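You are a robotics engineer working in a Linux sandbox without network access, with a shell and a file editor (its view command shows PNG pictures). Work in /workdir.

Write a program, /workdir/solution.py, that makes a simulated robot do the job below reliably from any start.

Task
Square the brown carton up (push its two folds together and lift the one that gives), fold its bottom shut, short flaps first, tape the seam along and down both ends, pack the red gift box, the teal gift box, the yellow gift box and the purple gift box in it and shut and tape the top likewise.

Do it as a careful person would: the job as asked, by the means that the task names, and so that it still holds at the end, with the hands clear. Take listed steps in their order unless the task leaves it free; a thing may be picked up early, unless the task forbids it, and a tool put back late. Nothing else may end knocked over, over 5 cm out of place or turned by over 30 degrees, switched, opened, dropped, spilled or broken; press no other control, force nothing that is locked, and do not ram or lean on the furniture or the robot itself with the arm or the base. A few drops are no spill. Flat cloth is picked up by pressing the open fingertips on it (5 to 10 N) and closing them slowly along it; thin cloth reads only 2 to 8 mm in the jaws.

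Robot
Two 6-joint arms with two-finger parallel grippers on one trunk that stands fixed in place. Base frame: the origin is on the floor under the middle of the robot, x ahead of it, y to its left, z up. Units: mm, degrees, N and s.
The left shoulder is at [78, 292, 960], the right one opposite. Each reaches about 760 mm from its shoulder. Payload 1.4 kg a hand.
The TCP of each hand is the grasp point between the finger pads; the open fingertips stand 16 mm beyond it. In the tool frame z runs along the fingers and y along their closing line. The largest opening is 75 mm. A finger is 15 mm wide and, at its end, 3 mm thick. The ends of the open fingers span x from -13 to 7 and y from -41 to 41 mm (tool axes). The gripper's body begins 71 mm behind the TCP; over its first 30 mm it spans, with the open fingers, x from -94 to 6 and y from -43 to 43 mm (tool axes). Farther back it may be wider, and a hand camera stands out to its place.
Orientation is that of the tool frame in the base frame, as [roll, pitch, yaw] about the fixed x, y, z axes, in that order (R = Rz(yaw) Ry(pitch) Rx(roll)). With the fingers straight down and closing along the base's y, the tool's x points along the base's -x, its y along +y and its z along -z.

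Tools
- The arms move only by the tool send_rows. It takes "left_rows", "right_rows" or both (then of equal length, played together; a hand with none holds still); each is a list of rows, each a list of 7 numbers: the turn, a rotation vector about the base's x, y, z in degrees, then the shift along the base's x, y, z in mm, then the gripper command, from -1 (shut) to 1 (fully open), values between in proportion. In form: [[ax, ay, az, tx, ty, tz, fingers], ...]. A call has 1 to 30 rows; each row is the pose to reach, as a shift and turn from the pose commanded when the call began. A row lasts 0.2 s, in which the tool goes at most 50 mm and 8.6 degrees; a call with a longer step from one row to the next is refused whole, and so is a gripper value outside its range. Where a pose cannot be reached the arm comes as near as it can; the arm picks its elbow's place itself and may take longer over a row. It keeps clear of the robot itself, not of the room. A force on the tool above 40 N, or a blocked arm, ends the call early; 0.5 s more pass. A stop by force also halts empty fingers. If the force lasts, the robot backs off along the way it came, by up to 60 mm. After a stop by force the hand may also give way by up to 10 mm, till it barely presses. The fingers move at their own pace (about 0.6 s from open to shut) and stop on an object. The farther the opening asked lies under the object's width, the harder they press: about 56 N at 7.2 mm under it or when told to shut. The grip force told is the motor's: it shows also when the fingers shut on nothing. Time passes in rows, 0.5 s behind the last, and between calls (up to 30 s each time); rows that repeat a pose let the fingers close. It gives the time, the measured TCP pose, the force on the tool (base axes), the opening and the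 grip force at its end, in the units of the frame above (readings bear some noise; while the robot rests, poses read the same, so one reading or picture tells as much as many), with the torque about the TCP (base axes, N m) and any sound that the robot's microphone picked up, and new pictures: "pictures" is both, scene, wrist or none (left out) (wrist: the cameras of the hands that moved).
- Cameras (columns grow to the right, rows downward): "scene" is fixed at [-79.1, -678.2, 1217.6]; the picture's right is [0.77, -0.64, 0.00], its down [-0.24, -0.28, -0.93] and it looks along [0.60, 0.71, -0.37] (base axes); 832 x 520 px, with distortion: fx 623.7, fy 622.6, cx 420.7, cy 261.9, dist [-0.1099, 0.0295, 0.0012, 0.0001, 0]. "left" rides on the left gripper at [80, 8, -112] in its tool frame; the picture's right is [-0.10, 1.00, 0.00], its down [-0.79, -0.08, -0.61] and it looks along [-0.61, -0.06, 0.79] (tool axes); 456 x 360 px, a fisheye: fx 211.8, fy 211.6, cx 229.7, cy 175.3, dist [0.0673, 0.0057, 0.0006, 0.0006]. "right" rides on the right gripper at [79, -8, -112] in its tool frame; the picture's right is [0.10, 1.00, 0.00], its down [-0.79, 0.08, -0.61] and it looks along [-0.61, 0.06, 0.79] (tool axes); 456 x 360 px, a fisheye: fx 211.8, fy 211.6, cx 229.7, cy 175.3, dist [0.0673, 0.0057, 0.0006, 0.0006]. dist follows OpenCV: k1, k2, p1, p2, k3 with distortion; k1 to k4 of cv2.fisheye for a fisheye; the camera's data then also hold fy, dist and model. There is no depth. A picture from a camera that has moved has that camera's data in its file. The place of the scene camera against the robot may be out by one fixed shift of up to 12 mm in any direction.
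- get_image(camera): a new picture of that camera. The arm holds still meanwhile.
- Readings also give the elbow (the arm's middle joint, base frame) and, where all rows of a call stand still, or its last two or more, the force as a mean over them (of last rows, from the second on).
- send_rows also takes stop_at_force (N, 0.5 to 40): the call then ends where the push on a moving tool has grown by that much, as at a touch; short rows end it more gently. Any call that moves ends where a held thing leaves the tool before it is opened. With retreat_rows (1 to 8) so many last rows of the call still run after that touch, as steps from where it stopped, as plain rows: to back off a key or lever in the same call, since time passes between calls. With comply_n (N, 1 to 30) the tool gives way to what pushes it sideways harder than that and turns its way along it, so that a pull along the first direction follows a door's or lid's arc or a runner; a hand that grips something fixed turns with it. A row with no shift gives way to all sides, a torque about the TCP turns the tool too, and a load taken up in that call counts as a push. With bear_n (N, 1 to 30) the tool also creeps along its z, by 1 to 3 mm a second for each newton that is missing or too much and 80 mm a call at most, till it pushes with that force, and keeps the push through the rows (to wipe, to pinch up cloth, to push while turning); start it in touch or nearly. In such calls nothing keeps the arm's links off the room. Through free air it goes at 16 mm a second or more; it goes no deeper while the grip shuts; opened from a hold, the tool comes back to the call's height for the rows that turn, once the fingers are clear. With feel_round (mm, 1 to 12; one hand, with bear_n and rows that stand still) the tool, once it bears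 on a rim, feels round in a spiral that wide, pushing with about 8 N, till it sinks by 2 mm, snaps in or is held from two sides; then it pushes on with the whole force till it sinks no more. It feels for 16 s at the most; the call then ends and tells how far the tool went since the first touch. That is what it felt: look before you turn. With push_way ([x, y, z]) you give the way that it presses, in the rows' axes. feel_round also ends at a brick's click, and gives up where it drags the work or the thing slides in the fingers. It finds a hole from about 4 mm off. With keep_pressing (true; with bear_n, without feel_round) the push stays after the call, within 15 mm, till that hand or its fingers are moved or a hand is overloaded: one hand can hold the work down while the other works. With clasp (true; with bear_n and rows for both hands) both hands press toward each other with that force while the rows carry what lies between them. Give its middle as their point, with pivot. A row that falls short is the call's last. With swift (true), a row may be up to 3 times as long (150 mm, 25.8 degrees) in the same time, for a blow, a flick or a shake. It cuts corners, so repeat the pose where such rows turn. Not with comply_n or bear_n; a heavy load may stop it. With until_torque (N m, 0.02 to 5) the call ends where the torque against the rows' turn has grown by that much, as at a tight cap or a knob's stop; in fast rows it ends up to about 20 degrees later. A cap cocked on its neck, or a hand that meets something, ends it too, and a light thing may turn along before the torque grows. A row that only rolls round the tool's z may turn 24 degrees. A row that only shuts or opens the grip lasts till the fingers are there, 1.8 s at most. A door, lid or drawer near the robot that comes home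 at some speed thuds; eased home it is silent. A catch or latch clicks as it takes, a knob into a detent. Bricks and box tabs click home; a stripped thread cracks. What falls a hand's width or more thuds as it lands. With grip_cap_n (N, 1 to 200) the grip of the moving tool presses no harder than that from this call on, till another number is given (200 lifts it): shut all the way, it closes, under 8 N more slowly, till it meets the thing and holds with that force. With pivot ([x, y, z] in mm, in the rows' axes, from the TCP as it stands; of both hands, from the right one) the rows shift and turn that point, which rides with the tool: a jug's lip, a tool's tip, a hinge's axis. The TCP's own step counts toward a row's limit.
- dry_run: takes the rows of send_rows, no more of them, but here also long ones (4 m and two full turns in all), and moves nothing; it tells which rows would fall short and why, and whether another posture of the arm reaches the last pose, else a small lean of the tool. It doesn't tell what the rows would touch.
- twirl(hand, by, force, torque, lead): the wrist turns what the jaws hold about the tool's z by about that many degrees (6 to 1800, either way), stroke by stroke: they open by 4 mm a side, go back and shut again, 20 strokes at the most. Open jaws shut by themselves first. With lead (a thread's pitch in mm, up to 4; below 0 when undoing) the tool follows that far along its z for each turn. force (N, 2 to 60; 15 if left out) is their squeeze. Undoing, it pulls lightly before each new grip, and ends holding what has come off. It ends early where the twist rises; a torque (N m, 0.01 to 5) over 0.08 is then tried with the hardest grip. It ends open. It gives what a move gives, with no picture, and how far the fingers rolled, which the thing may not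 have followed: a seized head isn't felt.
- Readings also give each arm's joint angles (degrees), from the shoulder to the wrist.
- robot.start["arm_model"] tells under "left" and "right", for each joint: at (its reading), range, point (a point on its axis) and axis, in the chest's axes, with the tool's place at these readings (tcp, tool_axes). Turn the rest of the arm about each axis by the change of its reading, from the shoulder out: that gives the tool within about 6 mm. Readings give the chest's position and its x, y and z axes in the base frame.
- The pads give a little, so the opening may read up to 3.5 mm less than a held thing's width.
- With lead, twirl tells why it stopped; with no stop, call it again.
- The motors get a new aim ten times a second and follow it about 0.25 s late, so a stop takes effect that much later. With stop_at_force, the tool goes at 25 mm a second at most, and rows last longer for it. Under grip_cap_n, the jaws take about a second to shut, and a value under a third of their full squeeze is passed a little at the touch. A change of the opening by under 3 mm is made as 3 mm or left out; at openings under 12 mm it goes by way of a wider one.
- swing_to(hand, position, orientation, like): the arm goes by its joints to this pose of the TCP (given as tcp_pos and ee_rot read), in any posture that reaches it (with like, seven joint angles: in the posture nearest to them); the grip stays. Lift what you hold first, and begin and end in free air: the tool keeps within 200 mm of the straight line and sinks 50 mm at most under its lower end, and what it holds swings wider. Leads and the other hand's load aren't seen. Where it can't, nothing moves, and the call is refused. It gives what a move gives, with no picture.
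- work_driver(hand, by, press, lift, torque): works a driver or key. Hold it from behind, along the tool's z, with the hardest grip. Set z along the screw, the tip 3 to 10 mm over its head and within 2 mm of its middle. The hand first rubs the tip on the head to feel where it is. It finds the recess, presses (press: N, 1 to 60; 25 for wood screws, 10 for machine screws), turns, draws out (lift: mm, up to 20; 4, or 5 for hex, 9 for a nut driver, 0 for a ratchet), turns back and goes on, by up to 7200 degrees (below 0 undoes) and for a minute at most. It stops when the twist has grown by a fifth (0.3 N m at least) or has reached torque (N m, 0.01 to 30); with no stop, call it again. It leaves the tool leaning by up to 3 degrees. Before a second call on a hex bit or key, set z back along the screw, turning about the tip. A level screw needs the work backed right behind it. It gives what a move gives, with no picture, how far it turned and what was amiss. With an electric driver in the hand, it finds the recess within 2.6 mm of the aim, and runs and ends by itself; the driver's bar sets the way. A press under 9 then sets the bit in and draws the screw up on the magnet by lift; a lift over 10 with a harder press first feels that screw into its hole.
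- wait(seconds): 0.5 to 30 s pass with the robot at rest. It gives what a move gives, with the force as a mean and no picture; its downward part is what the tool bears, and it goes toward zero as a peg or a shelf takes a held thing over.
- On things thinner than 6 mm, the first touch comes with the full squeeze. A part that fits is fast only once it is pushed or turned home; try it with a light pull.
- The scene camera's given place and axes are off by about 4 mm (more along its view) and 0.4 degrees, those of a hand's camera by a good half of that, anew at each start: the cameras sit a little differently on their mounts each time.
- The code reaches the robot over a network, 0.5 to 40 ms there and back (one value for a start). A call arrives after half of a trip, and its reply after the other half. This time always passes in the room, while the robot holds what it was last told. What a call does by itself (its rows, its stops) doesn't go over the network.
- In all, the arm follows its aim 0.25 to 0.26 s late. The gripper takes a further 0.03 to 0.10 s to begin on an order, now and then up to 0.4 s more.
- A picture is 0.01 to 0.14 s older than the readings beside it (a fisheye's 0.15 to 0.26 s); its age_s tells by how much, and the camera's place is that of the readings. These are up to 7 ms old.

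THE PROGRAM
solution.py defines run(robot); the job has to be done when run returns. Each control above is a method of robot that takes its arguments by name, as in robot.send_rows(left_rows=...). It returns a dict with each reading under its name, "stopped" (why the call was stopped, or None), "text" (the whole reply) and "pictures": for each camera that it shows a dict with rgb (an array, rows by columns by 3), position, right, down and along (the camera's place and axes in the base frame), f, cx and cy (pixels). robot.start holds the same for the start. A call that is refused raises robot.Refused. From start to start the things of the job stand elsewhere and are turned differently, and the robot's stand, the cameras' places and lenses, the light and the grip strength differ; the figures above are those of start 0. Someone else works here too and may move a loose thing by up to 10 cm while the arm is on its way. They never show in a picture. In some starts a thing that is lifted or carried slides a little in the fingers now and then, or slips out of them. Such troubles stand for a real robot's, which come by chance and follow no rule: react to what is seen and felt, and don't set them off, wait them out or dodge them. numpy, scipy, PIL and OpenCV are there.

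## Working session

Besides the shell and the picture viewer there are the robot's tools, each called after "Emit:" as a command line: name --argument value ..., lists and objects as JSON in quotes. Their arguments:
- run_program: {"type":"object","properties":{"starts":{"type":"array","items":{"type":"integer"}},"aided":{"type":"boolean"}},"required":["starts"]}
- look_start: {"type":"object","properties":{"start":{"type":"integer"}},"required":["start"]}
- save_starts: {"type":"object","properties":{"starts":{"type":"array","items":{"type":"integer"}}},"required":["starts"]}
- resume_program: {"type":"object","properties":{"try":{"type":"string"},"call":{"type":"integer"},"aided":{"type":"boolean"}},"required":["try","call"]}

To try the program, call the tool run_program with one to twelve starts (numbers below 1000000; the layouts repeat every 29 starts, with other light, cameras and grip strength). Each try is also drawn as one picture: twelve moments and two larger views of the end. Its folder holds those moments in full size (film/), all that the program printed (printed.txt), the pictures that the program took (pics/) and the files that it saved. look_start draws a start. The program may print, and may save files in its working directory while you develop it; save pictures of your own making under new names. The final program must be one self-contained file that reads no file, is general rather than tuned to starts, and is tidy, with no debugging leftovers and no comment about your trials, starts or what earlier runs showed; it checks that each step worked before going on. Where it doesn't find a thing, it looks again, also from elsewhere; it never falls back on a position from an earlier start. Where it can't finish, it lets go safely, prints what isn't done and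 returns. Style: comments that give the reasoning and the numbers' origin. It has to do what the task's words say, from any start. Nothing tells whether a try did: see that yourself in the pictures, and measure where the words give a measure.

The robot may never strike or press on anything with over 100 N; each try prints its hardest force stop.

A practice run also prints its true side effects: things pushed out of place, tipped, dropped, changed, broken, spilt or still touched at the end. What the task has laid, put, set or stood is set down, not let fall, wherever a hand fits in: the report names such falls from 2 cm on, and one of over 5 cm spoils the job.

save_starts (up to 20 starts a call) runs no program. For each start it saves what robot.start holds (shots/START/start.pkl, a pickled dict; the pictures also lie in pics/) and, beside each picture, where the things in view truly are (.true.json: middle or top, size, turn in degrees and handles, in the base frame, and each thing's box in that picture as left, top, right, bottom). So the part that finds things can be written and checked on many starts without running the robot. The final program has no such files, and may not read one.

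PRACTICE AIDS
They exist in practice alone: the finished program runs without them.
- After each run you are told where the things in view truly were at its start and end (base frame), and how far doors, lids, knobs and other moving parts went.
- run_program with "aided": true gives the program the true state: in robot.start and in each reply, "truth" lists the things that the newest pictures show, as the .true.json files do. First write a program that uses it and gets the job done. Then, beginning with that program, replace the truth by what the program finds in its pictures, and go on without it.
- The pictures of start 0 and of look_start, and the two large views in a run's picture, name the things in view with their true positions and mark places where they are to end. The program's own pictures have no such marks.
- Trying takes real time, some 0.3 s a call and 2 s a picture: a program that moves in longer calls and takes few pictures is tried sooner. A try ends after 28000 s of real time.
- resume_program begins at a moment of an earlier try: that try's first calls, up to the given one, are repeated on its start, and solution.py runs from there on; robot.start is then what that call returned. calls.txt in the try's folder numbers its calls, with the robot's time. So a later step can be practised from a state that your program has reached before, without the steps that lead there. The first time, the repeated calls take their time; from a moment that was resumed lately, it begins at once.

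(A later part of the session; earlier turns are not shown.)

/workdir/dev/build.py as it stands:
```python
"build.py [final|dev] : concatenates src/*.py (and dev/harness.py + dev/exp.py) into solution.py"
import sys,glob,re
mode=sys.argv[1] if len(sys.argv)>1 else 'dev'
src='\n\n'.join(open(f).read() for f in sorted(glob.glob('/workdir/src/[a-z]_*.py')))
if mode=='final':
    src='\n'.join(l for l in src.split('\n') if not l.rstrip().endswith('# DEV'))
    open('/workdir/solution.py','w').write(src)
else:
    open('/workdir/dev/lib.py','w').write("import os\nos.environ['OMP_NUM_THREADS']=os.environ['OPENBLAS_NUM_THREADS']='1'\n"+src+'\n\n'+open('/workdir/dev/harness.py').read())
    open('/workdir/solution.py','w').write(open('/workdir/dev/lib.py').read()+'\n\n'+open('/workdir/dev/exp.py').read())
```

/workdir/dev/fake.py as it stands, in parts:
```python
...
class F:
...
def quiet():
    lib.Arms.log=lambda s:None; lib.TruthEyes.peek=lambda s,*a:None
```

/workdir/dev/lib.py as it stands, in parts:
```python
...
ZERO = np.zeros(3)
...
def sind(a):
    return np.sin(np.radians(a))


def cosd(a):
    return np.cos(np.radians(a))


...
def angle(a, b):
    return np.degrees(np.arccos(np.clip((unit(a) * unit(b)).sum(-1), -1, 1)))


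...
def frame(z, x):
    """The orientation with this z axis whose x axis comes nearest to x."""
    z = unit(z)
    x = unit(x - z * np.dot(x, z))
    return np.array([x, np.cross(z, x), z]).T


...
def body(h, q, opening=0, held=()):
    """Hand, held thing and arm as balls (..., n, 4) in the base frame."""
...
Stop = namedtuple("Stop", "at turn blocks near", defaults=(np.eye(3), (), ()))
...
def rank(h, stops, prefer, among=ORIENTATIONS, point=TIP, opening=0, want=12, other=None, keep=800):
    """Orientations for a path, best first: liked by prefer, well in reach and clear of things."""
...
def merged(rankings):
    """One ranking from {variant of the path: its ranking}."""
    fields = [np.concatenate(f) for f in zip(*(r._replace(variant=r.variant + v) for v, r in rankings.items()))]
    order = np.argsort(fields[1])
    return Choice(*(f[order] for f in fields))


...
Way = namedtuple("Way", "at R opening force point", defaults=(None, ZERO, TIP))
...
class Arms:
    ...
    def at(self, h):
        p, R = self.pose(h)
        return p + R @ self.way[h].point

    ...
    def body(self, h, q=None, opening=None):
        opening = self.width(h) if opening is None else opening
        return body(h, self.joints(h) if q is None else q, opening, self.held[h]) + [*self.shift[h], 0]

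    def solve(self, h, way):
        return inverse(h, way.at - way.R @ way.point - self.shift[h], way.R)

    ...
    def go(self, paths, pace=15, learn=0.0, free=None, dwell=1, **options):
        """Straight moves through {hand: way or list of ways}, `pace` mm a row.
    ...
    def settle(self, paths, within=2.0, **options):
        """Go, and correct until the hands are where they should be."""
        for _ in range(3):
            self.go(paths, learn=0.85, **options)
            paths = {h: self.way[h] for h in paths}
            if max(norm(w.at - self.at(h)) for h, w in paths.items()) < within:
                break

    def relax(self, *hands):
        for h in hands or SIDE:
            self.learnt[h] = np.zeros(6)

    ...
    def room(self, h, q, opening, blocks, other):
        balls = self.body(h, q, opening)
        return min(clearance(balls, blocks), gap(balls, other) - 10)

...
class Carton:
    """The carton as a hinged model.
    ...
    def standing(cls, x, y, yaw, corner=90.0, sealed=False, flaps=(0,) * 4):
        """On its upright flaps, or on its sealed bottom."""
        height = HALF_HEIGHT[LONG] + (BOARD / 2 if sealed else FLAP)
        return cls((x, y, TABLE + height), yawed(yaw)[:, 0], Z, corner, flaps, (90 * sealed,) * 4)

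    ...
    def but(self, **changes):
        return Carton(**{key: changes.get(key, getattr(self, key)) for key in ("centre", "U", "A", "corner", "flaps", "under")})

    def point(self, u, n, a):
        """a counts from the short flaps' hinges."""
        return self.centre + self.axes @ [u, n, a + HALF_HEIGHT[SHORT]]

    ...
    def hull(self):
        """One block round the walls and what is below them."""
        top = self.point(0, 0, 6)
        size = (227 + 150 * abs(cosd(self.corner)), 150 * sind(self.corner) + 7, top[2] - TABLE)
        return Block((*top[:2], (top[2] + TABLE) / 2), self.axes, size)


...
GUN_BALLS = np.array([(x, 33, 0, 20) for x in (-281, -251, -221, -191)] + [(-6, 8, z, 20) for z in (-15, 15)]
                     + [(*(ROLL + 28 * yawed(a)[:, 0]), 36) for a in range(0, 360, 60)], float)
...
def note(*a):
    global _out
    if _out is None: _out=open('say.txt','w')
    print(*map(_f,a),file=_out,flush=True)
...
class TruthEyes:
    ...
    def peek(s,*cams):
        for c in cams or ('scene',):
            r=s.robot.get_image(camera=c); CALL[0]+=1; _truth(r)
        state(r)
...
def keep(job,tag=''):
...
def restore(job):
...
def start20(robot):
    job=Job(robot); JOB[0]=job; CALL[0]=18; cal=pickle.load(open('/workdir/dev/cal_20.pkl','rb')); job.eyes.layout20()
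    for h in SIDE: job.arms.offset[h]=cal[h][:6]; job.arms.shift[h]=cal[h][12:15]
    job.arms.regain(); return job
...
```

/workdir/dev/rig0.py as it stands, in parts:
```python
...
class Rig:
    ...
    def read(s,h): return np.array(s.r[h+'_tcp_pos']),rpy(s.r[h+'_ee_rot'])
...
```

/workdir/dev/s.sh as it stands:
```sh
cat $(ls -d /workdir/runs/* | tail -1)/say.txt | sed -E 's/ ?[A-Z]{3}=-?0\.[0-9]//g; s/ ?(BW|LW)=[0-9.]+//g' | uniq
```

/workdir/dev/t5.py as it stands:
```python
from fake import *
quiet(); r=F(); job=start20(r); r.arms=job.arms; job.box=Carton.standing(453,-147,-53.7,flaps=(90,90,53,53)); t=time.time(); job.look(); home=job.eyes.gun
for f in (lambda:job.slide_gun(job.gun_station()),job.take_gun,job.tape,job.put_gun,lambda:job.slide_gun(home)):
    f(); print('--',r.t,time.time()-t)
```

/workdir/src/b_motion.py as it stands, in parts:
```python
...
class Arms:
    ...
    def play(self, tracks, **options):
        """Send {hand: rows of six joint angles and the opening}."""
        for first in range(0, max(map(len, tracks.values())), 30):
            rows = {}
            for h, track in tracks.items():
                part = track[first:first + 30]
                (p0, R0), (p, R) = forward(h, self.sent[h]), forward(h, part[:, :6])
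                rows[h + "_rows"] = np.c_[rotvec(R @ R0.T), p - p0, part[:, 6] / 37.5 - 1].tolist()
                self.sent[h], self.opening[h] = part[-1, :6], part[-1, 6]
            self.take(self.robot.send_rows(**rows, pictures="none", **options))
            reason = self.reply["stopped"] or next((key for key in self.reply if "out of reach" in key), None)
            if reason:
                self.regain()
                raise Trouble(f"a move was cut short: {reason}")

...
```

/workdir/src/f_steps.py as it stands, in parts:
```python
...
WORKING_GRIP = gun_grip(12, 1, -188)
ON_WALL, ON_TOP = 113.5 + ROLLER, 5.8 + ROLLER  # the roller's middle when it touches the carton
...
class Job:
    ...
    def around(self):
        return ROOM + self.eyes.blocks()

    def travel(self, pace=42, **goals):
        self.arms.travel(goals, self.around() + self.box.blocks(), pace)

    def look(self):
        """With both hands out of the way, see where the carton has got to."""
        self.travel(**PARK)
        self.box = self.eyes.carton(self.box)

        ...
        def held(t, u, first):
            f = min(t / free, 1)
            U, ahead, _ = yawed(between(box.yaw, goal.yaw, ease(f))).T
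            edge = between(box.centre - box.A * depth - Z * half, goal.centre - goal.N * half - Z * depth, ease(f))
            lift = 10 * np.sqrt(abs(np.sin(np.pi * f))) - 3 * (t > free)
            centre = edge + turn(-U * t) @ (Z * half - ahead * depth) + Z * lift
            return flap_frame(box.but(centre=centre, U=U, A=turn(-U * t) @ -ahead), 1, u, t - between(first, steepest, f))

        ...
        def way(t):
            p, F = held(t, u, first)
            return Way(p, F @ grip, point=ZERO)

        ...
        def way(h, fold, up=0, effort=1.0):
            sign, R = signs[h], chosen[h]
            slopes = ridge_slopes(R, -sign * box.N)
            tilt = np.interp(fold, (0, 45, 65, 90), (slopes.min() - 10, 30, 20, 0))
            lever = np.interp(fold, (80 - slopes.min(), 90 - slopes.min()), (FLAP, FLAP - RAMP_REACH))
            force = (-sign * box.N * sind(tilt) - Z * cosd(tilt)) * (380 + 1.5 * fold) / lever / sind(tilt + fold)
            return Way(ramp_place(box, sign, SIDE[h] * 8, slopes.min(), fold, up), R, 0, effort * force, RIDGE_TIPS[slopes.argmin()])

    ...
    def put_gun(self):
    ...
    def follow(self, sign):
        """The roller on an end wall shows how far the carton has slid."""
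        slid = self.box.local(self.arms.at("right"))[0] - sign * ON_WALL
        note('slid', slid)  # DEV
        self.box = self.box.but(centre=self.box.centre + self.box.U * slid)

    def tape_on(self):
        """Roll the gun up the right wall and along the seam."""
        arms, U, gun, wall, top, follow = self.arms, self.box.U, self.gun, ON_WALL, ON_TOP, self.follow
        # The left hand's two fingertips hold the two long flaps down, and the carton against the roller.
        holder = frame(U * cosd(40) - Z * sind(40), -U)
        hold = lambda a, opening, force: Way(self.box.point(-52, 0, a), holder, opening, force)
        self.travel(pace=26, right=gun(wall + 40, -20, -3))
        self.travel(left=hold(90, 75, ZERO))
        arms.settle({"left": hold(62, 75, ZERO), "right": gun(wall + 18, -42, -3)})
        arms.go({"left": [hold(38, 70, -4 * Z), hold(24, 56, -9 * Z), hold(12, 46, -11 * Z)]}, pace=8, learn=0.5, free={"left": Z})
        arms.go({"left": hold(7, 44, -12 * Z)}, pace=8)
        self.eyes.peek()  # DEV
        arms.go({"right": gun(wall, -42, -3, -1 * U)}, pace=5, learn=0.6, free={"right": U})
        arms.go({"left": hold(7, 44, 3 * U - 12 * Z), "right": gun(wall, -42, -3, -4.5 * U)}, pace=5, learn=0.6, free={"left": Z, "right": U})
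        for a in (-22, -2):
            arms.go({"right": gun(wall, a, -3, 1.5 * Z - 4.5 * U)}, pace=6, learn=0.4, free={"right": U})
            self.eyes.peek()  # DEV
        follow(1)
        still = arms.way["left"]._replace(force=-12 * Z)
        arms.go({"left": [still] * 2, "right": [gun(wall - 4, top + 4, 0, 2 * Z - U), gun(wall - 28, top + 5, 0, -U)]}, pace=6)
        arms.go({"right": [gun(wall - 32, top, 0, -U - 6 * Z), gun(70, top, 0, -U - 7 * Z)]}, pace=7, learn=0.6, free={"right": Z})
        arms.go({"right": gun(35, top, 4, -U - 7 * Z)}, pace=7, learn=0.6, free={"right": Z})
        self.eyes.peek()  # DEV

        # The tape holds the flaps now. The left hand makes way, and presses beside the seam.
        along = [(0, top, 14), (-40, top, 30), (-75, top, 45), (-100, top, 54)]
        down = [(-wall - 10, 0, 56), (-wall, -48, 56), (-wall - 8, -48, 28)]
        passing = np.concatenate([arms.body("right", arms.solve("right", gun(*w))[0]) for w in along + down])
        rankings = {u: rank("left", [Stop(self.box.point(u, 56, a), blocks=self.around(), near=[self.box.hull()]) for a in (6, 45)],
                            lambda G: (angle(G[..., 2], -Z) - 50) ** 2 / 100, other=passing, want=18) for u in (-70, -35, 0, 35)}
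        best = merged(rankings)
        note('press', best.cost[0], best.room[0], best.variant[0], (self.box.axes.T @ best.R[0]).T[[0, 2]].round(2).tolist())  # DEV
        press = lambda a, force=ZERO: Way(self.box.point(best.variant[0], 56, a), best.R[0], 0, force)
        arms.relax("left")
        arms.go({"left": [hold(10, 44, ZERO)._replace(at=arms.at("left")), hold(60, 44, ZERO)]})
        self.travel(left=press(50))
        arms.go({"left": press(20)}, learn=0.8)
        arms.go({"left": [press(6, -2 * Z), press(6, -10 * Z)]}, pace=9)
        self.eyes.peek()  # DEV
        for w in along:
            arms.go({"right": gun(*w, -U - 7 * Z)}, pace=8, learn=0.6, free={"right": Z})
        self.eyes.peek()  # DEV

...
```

```bash
cd /workdir && python3 - <<'EOF'
s=open('/workdir/src/f_steps.py').read()
a=s.index("    def tape_on(self):")
s=s[:a]+'''    def tape_on(self):
        """Roll the gun up the right wall and along the seam."""
        arms, U, gun = self.arms, self.box.U, self.gun

        # The left hand's two fingertips hold the two long flaps down, and the carton against the
        # roller. The steeper the hand, the harder it can press and the better its pads grip.
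        def hold(a, opening, force=ZERO, pitch=None):
            return Way(self.box.point(-50, 0, a), frame(U * cosd(pitch or steepest) - Z * sind(pitch or steepest), -U), opening, force)

        steepest = max([p for p in range(40, 86, 3) if all(arms.solve("left", hold(a, 0, pitch=p))[1] > 9 for a in (0, 75))] + [40])
        note('holder', steepest)  # DEV
        self.travel(pace=26, right=gun(ON_WALL + 40, -20, -3))
        self.travel(left=hold(75, 75))
        arms.settle({"left": hold(58, 75), "right": gun(ON_WALL + 18, -40, -3)})
        arms.go({"left": [hold(38, 70, -4 * Z), hold(24, 58, -9 * Z), hold(10, 50, -11 * Z)]}, pace=8, learn=0.5, free={"left": Z})
        pressing = hold(6, 50, -17 * Z)
        arms.go({"left": pressing, "right": gun(ON_WALL, -40, -3, -1 * U)}, pace=6, learn=0.6, free={"left": Z, "right": U})
        self.eyes.peek()  # DEV
        arms.go({"left": pressing._replace(force=pressing.force + 2.5 * U), "right": gun(ON_WALL, -40, -3, -6.5 * U)}, pace=6, learn=0.6, free={"left": Z, "right": U})
        for a in (-20, 0):
            arms.go({"right": gun(ON_WALL, a, -3, 1.5 * Z - 6.5 * U)}, pace=6, learn=0.4, free={"right": U})
            self.eyes.peek()  # DEV
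        self.follow(1)
        arms.go({"right": [gun(ON_WALL - 4, ON_TOP + 2, 0, 2 * Z - 1.5 * U), gun(ON_WALL - 26, ON_TOP + 3, 0, -U)]}, pace=6)
        arms.go({"right": [gun(ON_WALL - 28, ON_TOP, 0, -U - 7 * Z), gun(70, ON_TOP, 0, -U - 9 * Z)]}, pace=7, learn=0.6, free={"right": Z})
        arms.go({"right": gun(45, ON_TOP, 0, -U - 9 * Z)}, pace=7, learn=0.6, free={"right": Z})
        self.eyes.peek()  # DEV

        # The tape holds the flaps now. The left hand makes way, and presses beside the seam.
        along = [(5, ON_TOP, 12), (-35, ON_TOP, 28), (-65, ON_TOP, 44), (-90, ON_TOP, 58)]
        down = [(-ON_WALL - 10, 0, 62), (-ON_WALL, -48, 62), (-ON_WALL - 8, -48, 28)]
        passing = np.concatenate([arms.body("right", arms.solve("right", gun(*w))[0]) for w in along + down])
        best = merged({u: rank("left", [Stop(self.box.point(u, 52, a), blocks=self.around(), near=[self.box.hull()]) for a in (6, 45)],
                               lambda G: angle(G[..., 2], -Z) ** 2 / 300, other=passing, want=14) for u in (-70, -35, 0, 35)})
        note('press', best.cost[0], best.room[0], best.variant[0], (self.box.axes.T @ best.R[0]).T[[0, 2]].round(2).tolist())  # DEV
        press = lambda a, force=ZERO: Way(self.box.point(best.variant[0], 52, a), best.R[0], 0, force)
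        arms.relax("left")
        arms.go({"left": [pressing._replace(at=arms.at("left"), force=ZERO), hold(60, 50)]})
        self.travel(left=press(50))
        arms.go({"left": press(20)}, learn=0.8)
        arms.go({"left": [press(6, -2 * Z), press(6, -15 * Z)]}, pace=9)
        self.eyes.peek()  # DEV
        for w in along:
            arms.go({"right": gun(*w, -U - 7 * Z)}, pace=8, learn=0.6, free={"right": Z})

    def tape_off(self):
        """Roll down the left wall, and cut."""
        arms, U, gun, pressing = self.arms, self.box.U, self.gun, self.arms.way["left"]
        arms.go({"right": [gun(-105, ON_TOP, 62, -U - 5 * Z), gun(-ON_WALL, ON_TOP - 6, 62, -U - Z), gun(-ON_WALL - 10, -2, 62, -Z)]}, pace=6)
        self.eyes.peek()  # DEV
        arms.go({"right": gun(-ON_WALL, -6, 62, 2.5 * U)}, pace=6, learn=0.6, free={"right": U})
        self.follow(-1)
        arms.go({"left": pressing._replace(force=pressing.force - 2.5 * U), "right": gun(-ON_WALL, -6, 62, 6 * U)}, pace=6, learn=0.5, free={"left": Z, "right": U})
        self.eyes.peek()  # DEV
        for a in (-28, -50):
            arms.go({"right": gun(-ON_WALL, a, 62, 6 * U - Z)}, pace=6, learn=0.5, free={"right": U})
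            self.eyes.peek()  # DEV
        for out, a, tilt, push in ((3, -50, 36, 4), (8, -50, 24, 3), (8, -62, 24, 3), (30, -62, 24, 0), (50, -50, 30, 0)):
            arms.go({"right": gun(-ON_WALL - out, a, tilt, push * U)}, pace=9)
            if "snap" in arms.heard[-1]:
                break
        arms.relax()
        arms.go({"left": [pressing._replace(force=ZERO)] * 2, "right": [gun(-ON_WALL - 25, -45, 40), gun(-ON_WALL - 40, -30, 40)]})
        arms.go({"left": pressing._replace(at=pressing.at + 45 * Z, force=ZERO), "right": gun(-ON_WALL - 35, 55, 40)})
        self.box = self.box.but(flaps=(90,) * 4)
        self.travel(pace=26, right=gun(ON_WALL, 80, 0))
'''
open('/workdir/src/f_steps.py','w').write(s)
EOF
cat > dev/exp.py <<'EOF'
def run(robot):
    job=Job(robot); restore(job); job.tape_on(); keep(job,'corner'); job.tape_off()
    job.put_gun(); job.look(); job.eyes.peek('left','right'); keep(job,'put')
EOF
sed -i 's/job.take_gun,job.tape,/job.take_gun,job.tape_on,job.tape_off,/' dev/t5.py; python3 dev/build.py; python3 dev/t5.py | grep -v LAG
```

```text
travel {'left': (275, 54), 'right': (172, 50)}
station [2.5 0 25]
travel {'right': (671, 38)}
handle 0.0
-- 18.3 0.5088751316070557
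travel {'right': (761, 30)}
handle 0.0
-- 32.9 0.8492953777313232
holder 55
travel {'right': (640, 35)}
travel {'left': (532, 24)}
slid -0.0
press 33.3 -0.2 -35.0 [[-0.75 -0.29 -0.6] [0.66 -0.35 -0.66]]
travel {'left': (378, 7)}
-- 87.5 3.111790418624878
slid 0.0
travel {'right': (939, 23)}
-- 118.50000000000003 3.382424831390381
travel {'right': (552, 43)}
-- 135.50000000000003 3.652406692504883
travel {'right': (754, 27)}
handle 0.0
-- 153.50000000000006 3.9817233085632324
```

Emit:
resume_program --try "059_start20" --call 145 --aided true

```text
start 20: the program crashed; ended at 403 s after 27 calls; force stops 0; side effects: carton back bottom is still touched; tape gun is still touched; picture: runs/060_start20/film.png
truly, at the start (base frame, mm): red gift box middle [485.0, 70.0, 786.0], turned 89.0 degrees; brown carton inside top [358.0, -156.0, 818.0], turned -84.0 degrees; teal gift box middle [492.0, 170.0, 786.0], turned 82.0 degrees; yellow gift box middle [385.0, 77.0, 786.0], turned 84.0 degrees; purple gift box middle [393.0, 177.0, 786.0], turned 91.0 degrees; brown carton left bottom flap middle [314.0, -126.0, 748.0], turned to 0.0 degrees (shut 90.0, open 0.0); brown carton front bottom flap middle [314.0, -161.0, 742.0], turned to 0.0 degrees (shut 90.0, open 0.0); brown carton left wall middle [399.0, -117.0, 748.0], turned to 2.0 degrees (shut 90.0, open 0.0); brown carton back bottom flap middle [331.0, -310.0, 751.0], turned to 0.0 degrees (shut 90.0, open 0.0); brown carton back wall middle [419.0, -301.0, 751.0], turned to 178.0 degrees (shut 90.0, open 0.0); brown carton right bottom flap middle [338.0, -345.0, 744.0], turned to -0.0 degrees (shut 90.0, open 0.0); brown carton left top flap middle [483.0, -107.0, 748.0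], turned to 0.0 degrees (shut 90.0, open 0.0); brown carton front top flap middle [491.0, -142.0, 742.0], turned to 0.0 degrees (shut 90.0, open 0.0); brown carton right wall middle [423.0, -336.0, 744.0], turned to 2.0 degrees (shut 90.0, open 0.0); gift board middle [439.0, 123.0, 744.0], turned 86.0 degrees; brown carton back top flap middle [507.0, -291.0, 751.0], turned to 0.0 degrees (shut 90.0, open 0.0)
truly, at the end (base frame, mm): brown carton middle [391.0, -191.0, 866.0], turned -54.0 degrees; red gift box middle [485.0, 70.0, 786.0], turned 89.0 degrees; brown carton inside top [453.0, -146.0, 911.0], turned -54.0 degrees; teal gift box middle [492.0, 170.0, 786.0], turned 82.0 degrees; yellow gift box middle [385.0, 77.0, 786.0], turned 84.0 degrees; purple gift box middle [393.0, 177.0, 786.0], turned 91.0 degrees; brown carton back bottom flap middle [485.0, -124.0, 917.0], turned to 90.3 degrees (shut 90.0, open 0.0); brown carton left bottom flap middle [409.0, -87.0, 912.0], turned to 91.3 degrees (shut 90.0, open 0.0); red tape gun middle [362.0, -27.0, 1063.0], turned -54.0 degrees; brown carton back wall middle [516.0, -102.0, 866.0], turned to 90.7 degrees (shut 90.0, open 0.0); brown carton front bottom flap middle [421.0, -169.0, 917.0], turned to 90.2 degrees (shut 90.0, open 0.0); brown carton left wall middle [387.0, -56.0, 866.0], turned to 89.3 degrees (shut 90.0, open 0.0); brown carton right bottom flap middle [497.0, -206.0, 913.0], turned to 90.2 degrees (shut 90.0, open 0.0); brown carton back top flap middle [515.0, -102.0, 778.0], turned to 1.4 degrees (shut 90.0, open 0.0); brown carton left top flap middle [387.0, -56.0, 782.0], turned to 0.0 degrees (shut 90.0, open 0.0); brown carton right wall middle [519.0, -237.0, 866.0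], turned to 89.3 degrees (shut 90.0, open 0.0)
truly, parts that move: brown carton left bottom flap turns from 90 (shut) to 0 (open) degrees: 0 at the start, 0 to 91.4 on the way, 91.3 at the end; brown carton front bottom flap turns from 90 (shut) to 0 (open) degrees: 0 at the start, 0 to 90.3 on the way, 90.2 at the end; brown carton left wall turns from 90 (shut) to 0 (open) degrees: 2 at the start, 2 to 89.3 on the way, 89.3 at the end; brown carton back bottom flap turns from 90 (shut) to 0 (open) degrees: 0 at the start, 0 to 90.4 on the way, 90.3 at the end; brown carton back wall turns from 90 (shut) to 0 (open) degrees: 178 at the start, 90.7 to 178 on the way, 90.7 at the end; brown carton right bottom flap turns from 90 (shut) to 0 (open) degrees: -0 at the start, -0 to 90.3 on the way, 90.2 at the end; brown carton left top flap turns from 90 (shut) to 0 (open) degrees: 0 at the start, 0 to 0 on the way, 0 at the end; brown carton front top flap turns from 90 (shut) to 0 (open) degrees: 0 at the start, 0 to 0.9 on the way, 0.9 at the end
Traceback (most recent call last):
  File "solution.py", line 1223, in run
    job=Job(robot); restore(job); job.tape_on(); keep(job,'corner'); job.tape_off()
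                                  ~~~~~~~~~~~^^
  File "solution.py", line 1098, in tape_on
    arms.go({"right": gun(*w, -U - 7 * Z)}, pace=8, learn=0.6, free={"right": Z})
    ~~~~~~~^^^^^^^^^^^^^^^^^^^^^^^^^^^^^^^^^^^^^^^^^^^^^^^^^^^^^^^^^^^^^^^^^^^^^^
  File "solution.py", line 417, in go
    self.play({h: np.array(t + t[-1:] * dwell) for h, t in tracks.items()}, **options)
    ~~~~~~~~~^^^^^^^^^^^^^^^^^^^^^^^^^^^^^^^^^^^^^^^^^^^^^^^^^^^^^^^^^^^^^^^^^^^^^^^^^
  File "solution.py", line 377, in play
    raise Trouble(f"a move was cut short: {reason}")
<run_path>.Trouble: a move was cut short: right hand out of reach, approached as far as the arm can
```

```bash
cd /workdir && sh dev/s.sh | cut -c1-210 | sed 's/BBF=90 FBF=90 LBF=91 RBF=90 RW=89//' | head -64
```

```text
holder 55
travel {'right': (641, 35)}
146 351s l(-422,58,77) e(2,-1,0) F(0,0,0) o75 r(249,-116,33) e(83,-116,53) F(0,-1,1) o22  
147 355s r(167,1,-15) e(1,1,5) F(0,1,-1) o22  
travel {'left': (529, 24)}
148 358s l(-51,-1,76) e(-1,-1,1) F(0,0,0) o75  
149 360s l(-50,0,59) e(0,0,1) F(0,0,0) o75 r(145,-1,-41) e(1,-1,-1) F(0,1,0) o22  
150 363s l(-55,-2,7) e(-5,-2,-3) F(1,0,-12) o49  
151 365s l(-56,-1,7) e(-6,-1,1) F(2,0,-14) o49 r(126,-1,-39) e(0,-1,1) F(-1,1,0) o22  
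      (453,-146,866)y-54  t90
153 368s l(-55,-2,7) e(-5,-2,1) F(5,0,-17) o49 r(122,0,-40) e(-4,0,0) F(-6,0,0) o22  rip
154 370s r(122,2,-20) e(-4,2,0) F(-6,-1,2) o22  rip
      (453,-146,866)y-54 BBF=90 BTF=2 FBF=90 LBF=91 RBF=90 RW=89 t90
156 371s r(121,2,1) e(-5,2,1) F(-6,-1,2) o22  rip
      (453,-146,866)y-54 BBF=90 BTF=2 FBF=90 LBF=91 RBF=90 RW=89 t90
slid -4.6
158 374s r(87,0,20) e(-13,0,-1) F(0,-1,0) o22  rip
159 378s r(70,-2,16) e(0,-2,-2) F(-1,0,-9) o22  rip, rip
160 379s r(45,-1,16) e(0,-1,-3) F(-1,0,-9) o22  rip
      (453,-146,866)y-54 BBF=90 BTF=2 FBF=90 LBF=91 RBF=90 RW=89 t90
press 32.6 -0.1 -35.0 [[-0.75 -0.29 -0.6] [0.66 -0.35 -0.66]]
162 384s l(-50,-1,61) e(0,-1,1) F(0,0,0) o50  
travel {'left': (378, 7)}
163 387s l(-36,55,54) e(-1,3,4) F(1,-1,-1) o0  
164 388s l(-34,55,23) e(1,3,3) F(0,-1,-1) o0  
165 391s l(-35,54,6) e(0,2,0) F(1,-1,-13) o0  
      (453,-146,866)y-54  t90
167 394s r(-1,-1,16) e(-6,-1,-2) F(0,0,-7) o22  rip, rip
168 397s r(-38,-1,16) e(-3,-1,-2) F(0,1,-8) o22  rip, rip
169 400s r(-66,0,16) e(-1,0,-2) F(0,1,-7) o22  rip
170 402s r(-74,1,17) e(16,1,-2) F(-3,-4,9) o22  rip
171 402s l(-43,59,21) e(2,0,4) F(0,0,-1) o0 r(-188,5,170) e(0,0,0) F(-1,0,-4) o22  
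172 403s  
```

```bash
cd /workdir && tail -5 runs/060_start20/calls.txt | cut -c1-300; cat > dev/t4.py <<'EOF'
from fake import *
quiet(); r=F(); job=start20(r); r.arms=arms=job.arms; self=job
p, R = WORKING_GRIP; arms.held["right"] = (np.c_[(GUN_BALLS[:, :3] - p) @ R, GUN_BALLS[:, 3]],); arms.reply=dict(arms.reply,right_opening=22)
for xy,yaw in (((453,-147),-54),((453,-147),-48),((430,-110),-52),((440,-190),-52),((490,-160),-52)):
  job.box=Carton.standing(*xy,yaw); gun=job.gun
  along = [(5, ON_TOP, 12), (-35, ON_TOP, 28), (-65, ON_TOP, 44), (-90, ON_TOP, 58)]; down = [(-ON_WALL - 10, 0, 62), (-ON_WALL, -48, 62), (-ON_WALL - 8, -48, 28)]
  for name,path in (('all',along+down),('end',along[-1:]+down)):
    passing = np.concatenate([arms.body("right", arms.solve("right", gun(*w))[0]) for w in path]); o=[]
    for n in ((56,66) if name=='all' else (20,40,56)):
        best = merged({u: rank("left", [Stop(self.box.point(u, n, a), blocks=self.around(), near=[self.box.hull()]) for a in (6, 45)],
                               lambda G: (angle(G[..., 2], -Z)-40) ** 2 / 300, other=passing, want=22,keep=1200) for u in (-80, -40, 0, 40)})
        o.append(f'n{n} u{best.variant[0]:.0f} r{best.room[0]:.0f} {(self.box.axes.T @ best.R[0]).T[2].round(1)}')
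    print(xy,yaw,name,' | '.join(o))
EOF
python3 dev/t4.py
```

```text
168 397.4 s send_rows
169 400.4 s send_rows
170 401.5 s send_rows
171 402.2 s swing_to
172 403.0 s swing_to
(453, -147) -54 all n56 u-80 r13 [ 0.6 -0.5 -0.6] | n66 u-80 r22 [ 0.7 -0.4 -0.6]
(453, -147) -54 end n20 u-40 r-8 [ 0.6 -0.6 -0.5] | n40 u-80 r4 [ 0.5 -0.6 -0.6] | n56 u-80 r13 [ 0.6 -0.5 -0.6]
(453, -147) -48 all n56 u-80 r15 [ 0.4 -0.7 -0.6] | n66 u-80 r12 [ 0.3 -0.6 -0.7]
(453, -147) -48 end n20 u0 r8 [ 0.6 -0.6 -0.4] | n40 u-40 r10 [ 0.4 -0.7 -0.6] | n56 u-80 r14 [ 0.3 -0.6 -0.7]
(430, -110) -52 all n56 u-80 r15 [ 0.6 -0.5 -0.6] | n66 u-80 r17 [ 0.6 -0.4 -0.7]
(430, -110) -52 end n20 u0 r-10 [ 0.6 -0.6 -0.5] | n40 u-80 r1 [ 0.4 -0.6 -0.7] | n56 u-80 r15 [ 0.6 -0.5 -0.6]
(440, -190) -52 all n56 u-80 r11 [ 0.4 -0.7 -0.6] | n66 u-80 r11 [ 0.6 -0.4 -0.7]
(440, -190) -52 end n20 u0 r3 [ 0.6 -0.7 -0.4] | n40 u0 r15 [ 0.7 -0.6 -0.4] | n56 u-80 r11 [ 0.4 -0.7 -0.6]
(490, -160) -52 all n56 u-80 r11 [ 0.6 -0.5 -0.6] | n66 u-80 r21 [ 0.7 -0.4 -0.5]
(490, -160) -52 end n20 u-40 r-9 [ 0.7 -0.6 -0.4] | n40 u-80 r5 [ 0.5 -0.7 -0.5] | n56 u-80 r11 [ 0.6 -0.5 -0.6]
```

```bash
cd /workdir && python3 - <<'EOF'
s=open('/workdir/src/f_steps.py').read()
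s=s.replace('''self.box.point(u, 52, a), blocks=self.around(), near=[self.box.hull()]) for a in (6, 45)],
                               lambda G: angle(G[..., 2], -Z) ** 2 / 300, other=passing, want=14) for u in (-70, -35, 0, 35)})''','''self.box.point(u, 58, a), blocks=self.around(), near=[self.box.hull()]) for a in (6, 45)],
                               lambda G: (angle(G[..., 2], -Z) - 40) ** 2 / 300, other=passing, want=22, keep=1200) for u in (-78, -40, 0)})''').replace("best.variant[0], 52, a)","best.variant[0], 58, a)")
open('/workdir/src/f_steps.py','w').write(s)
s=open('/workdir/src/b_motion.py').read()
s=s.replace('''            if reason:
''','''            if reason:
                note('CUT', reason, self.reply.get(reason))  # DEV
''')
open('/workdir/src/b_motion.py','w').write(s)
EOF
python3 dev/build.py
```

```text
(no output)
```

Emit:
resume_program --try "060_start20" --call 145 --aided true

```text
start 20: the program crashed; ended at 421 s after 40 calls; force stops 0; side effects: tape gun is still touched; picture: runs/061_start20/film.png
truly, at the start (base frame, mm): red gift box middle [485.0, 70.0, 786.0], turned 89.0 degrees; brown carton inside top [358.0, -156.0, 818.0], turned -84.0 degrees; teal gift box middle [492.0, 170.0, 786.0], turned 82.0 degrees; yellow gift box middle [385.0, 77.0, 786.0], turned 84.0 degrees; purple gift box middle [393.0, 177.0, 786.0], turned 91.0 degrees; brown carton left bottom flap middle [314.0, -126.0, 748.0], turned to 0.0 degrees (shut 90.0, open 0.0); brown carton front bottom flap middle [314.0, -161.0, 742.0], turned to 0.0 degrees (shut 90.0, open 0.0); brown carton left wall middle [399.0, -117.0, 748.0], turned to 2.0 degrees (shut 90.0, open 0.0); brown carton back bottom flap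 middle [331.0, -310.0, 751.0], turned to 0.0 degrees (shut 90.0, open 0.0); brown carton back wall middle [419.0, -301.0, 751.0], turned to 178.0 degrees (shut 90.0, open 0.0); brown carton right bottom flap middle [338.0, -345.0, 744.0], turned to -0.0 degrees (shut 90.0, open 0.0); brown carton left top flap middle [483.0, -107.0, 748.0], turned to 0.0 degrees (shut 90.0, open 0.0); brown carton front top flap middle [491.0, -142.0, 742.0], turned to 0.0 degrees (shut 90.0, open 0.0); brown carton right wall middle [423.0, -336.0, 744.0], turned to 2.0 degrees (shut 90.0, open 0.0); gift board middle [439.0, 123.0, 744.0], turned 86.0 degrees; brown carton back top flap middle [507.0, -291.0, 751.0], turned to 0.0 degrees (shut 90.0, open 0.0)
truly, at the end (base frame, mm): brown carton middle [397.0, -196.0, 866.0], turned -51.0 degrees; red gift box middle [485.0, 70.0, 786.0], turned 89.0 degrees; brown carton inside top [457.0, -148.0, 911.0], turned -51.0 degrees; teal gift box middle [492.0, 170.0, 786.0], turned 82.0 degrees; yellow gift box middle [385.0, 77.0, 786.0], turned 84.0 degrees; purple gift box middle [393.0, 177.0, 786.0], turned 91.0 degrees; red tape gun middle [320.0, 24.0, 1035.0], turned -57.0 degrees; brown carton left bottom flap middle [412.0, -91.0, 912.0], turned to 91.3 degrees (shut 90.0, open 0.0); brown carton back bottom flap middle [489.0, -125.0, 917.0], turned to 90.3 degrees (shut 90.0, open 0.0); brown carton left wall middle [388.0, -61.0, 866.0], turned to 89.3 degrees (shut 90.0, open 0.0); brown carton front bottom flap middle [427.0, -172.0, 917.0], turned to 90.2 degrees (shut 90.0, open 0.0); brown carton left top flap middle [388.0, -61.0, 782.0], turned to 0.0 degrees (shut 90.0, open 0.0); brown carton right bottom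 flap middle [504.0, -206.0, 913.0], turned to 90.0 degrees (shut 90.0, open 0.0); brown carton back top flap middle [518.0, -101.0, 778.0], turned to 0.9 degrees (shut 90.0, open 0.0); brown carton right wall middle [528.0, -235.0, 866.0], turned to 89.3 degrees (shut 90.0, open 0.0); brown carton front top flap middle [398.0, -195.0, 778.0], turned to 1.0 degrees (shut 90.0, open 0.0)
truly, parts that move: brown carton left bottom flap turns from 90 (shut) to 0 (open) degrees: 0 at the start, 0 to 91.4 on the way, 91.3 at the end; brown carton front bottom flap turns from 90 (shut) to 0 (open) degrees: 0 at the start, 0 to 90.3 on the way, 90.2 at the end; brown carton left wall turns from 90 (shut) to 0 (open) degrees: 2 at the start, 2 to 89.3 on the way, 89.3 at the end; brown carton back bottom flap turns from 90 (shut) to 0 (open) degrees: 0 at the start, 0 to 90.4 on the way, 90.3 at the end; brown carton back wall turns from 90 (shut) to 0 (open) degrees: 178 at the start, 90.7 to 178 on the way, 90.7 at the end; brown carton right bottom flap turns from 90 (shut) to 0 (open) degrees: -0 at the start, -0 to 90.3 on the way, 90 at the end; brown carton left top flap turns from 90 (shut) to 0 (open) degrees: 0 at the start, 0 to 0 on the way, 0 at the end; brown carton front top flap turns from 90 (shut) to 0 (open) degrees: 0 at the start, 0 to 1.1 on the way, 1 at the end
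Traceback (most recent call last):
  File "solution.py", line 1224, in run
    job=Job(robot); restore(job); job.tape_on(); keep(job,'corner'); job.tape_off()
                                                                     ~~~~~~~~~~~~^^
  File "solution.py", line 1119, in tape_off
    arms.go({"left": pressing._replace(at=pressing.at + 45 * Z, force=ZERO), "right": gun(-ON_WALL - 35, 55, 40)})
    ~~~~~~~^^^^^^^^^^^^^^^^^^^^^^^^^^^^^^^^^^^^^^^^^^^^^^^^^^^^^^^^^^^^^^^^^^^^^^^^^^^^^^^^^^^^^^^^^^^^^^^^^^^^^^^
  File "solution.py", line 418, in go
    self.play({h: np.array(t + t[-1:] * dwell) for h, t in tracks.items()}, **options)
    ~~~~~~~~~^^^^^^^^^^^^^^^^^^^^^^^^^^^^^^^^^^^^^^^^^^^^^^^^^^^^^^^^^^^^^^^^^^^^^^^^^
  File "solution.py", line 378, in play
    raise Trouble(f"a move was cut short: {reason}")
<run_path>.Trouble: a move was cut short: left hand out of reach, approached as far as the arm can
```

```bash
cd /workdir && sh dev/s.sh | cut -c1-210 | sed 's/BBF=90 FBF=90 LBF=91 RBF=90 RW=89//' | tail -n +18 | head -50
```

```text
159 378s r(71,-3,16) e(1,-3,-2) F(-1,0,-9) o22  rip, rip
160 379s r(45,-1,16) e(0,-1,-3) F(-1,0,-9) o22  rip
      (453,-147,866)y-54  t90
press 4.8 15.5 -78.0 [[-0.75 -0.02 -0.67] [0.58 -0.5 -0.64]]
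162 384s l(-49,-1,63) e(1,-1,3) F(0,0,-1) o50  
travel {'left': (386, 10)}
163 387s l(-79,62,50) e(-1,4,0) F(1,-1,0) o0  
164 388s l(-77,61,20) e(1,3,0) F(1,-1,0) o0  
165 391s l(-77,58,6) e(1,0,0) F(0,0,-15) o0  
      (453,-147,866)y-54  t90
167 394s r(-2,0,17) e(-7,0,-2) F(0,0,-7) o22  rip, rip
168 398s r(-37,-2,16) e(-2,-2,-2) F(0,1,-7) o22  rip, rip
169 400s r(-67,0,16) e(-2,0,-2) F(0,1,-7) o22  rip
170 403s r(-90,1,17) e(0,1,-2) F(-1,0,-6) o22  rip, rip
171 404s  
=== KEPT corner at call 171
172 407s r(-134,-2,-5) e(2,-2,-3) F(0,0,0) o22  
      (453,-147,866)y-54  t90
174 409s r(-115,-8,-1) e(11,-8,5) F(2,0,0) o22  
slid 11.1
175 410s l(-89,58,6) e(0,0,0) F(-2,0,-14) o0 r(-119,-3,-4) e(7,-3,2) F(7,1,-1) o22  rip
      (458,-148,866)y-51  t90
177 412s r(-120,-1,-26) e(6,-1,2) F(6,1,-2) o22  rip
      (458,-148,866)y-51  t90
179 414s r(-120,0,-49) e(6,0,1) F(6,1,-2) o22  rip
      (458,-148,866)y-51  t90
181 416s r(-122,0,-50) e(7,0,0) F(3,-1,0) o22  snap
182 419s l(-88,57,11) e(1,-1,5) F(0,0,-1) o0 r(-165,2,-27) e(1,2,3) F(0,-1,0) o22  
183 420s l(-89,57,21) e(0,-1,-30) F(-9,3,6) o0 r(-164,1,1) e(-3,1,-54) F(-7,-16,7) o22  
CUT left hand out of reach, approached as far as the arm can row 3 (row 3: the arm would meet the other arm; short by 7.0 mm and 0.0 degrees)
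184 421s l(-99,65,31) e(0,0,0) F(0,0,0) o0 r(-260,6,166) e(0,0,0) F(-1,0,-4) o22  
185 421s r(-262,4,149) e(-2,-2,-18) F(0,1,-1) o22  
```

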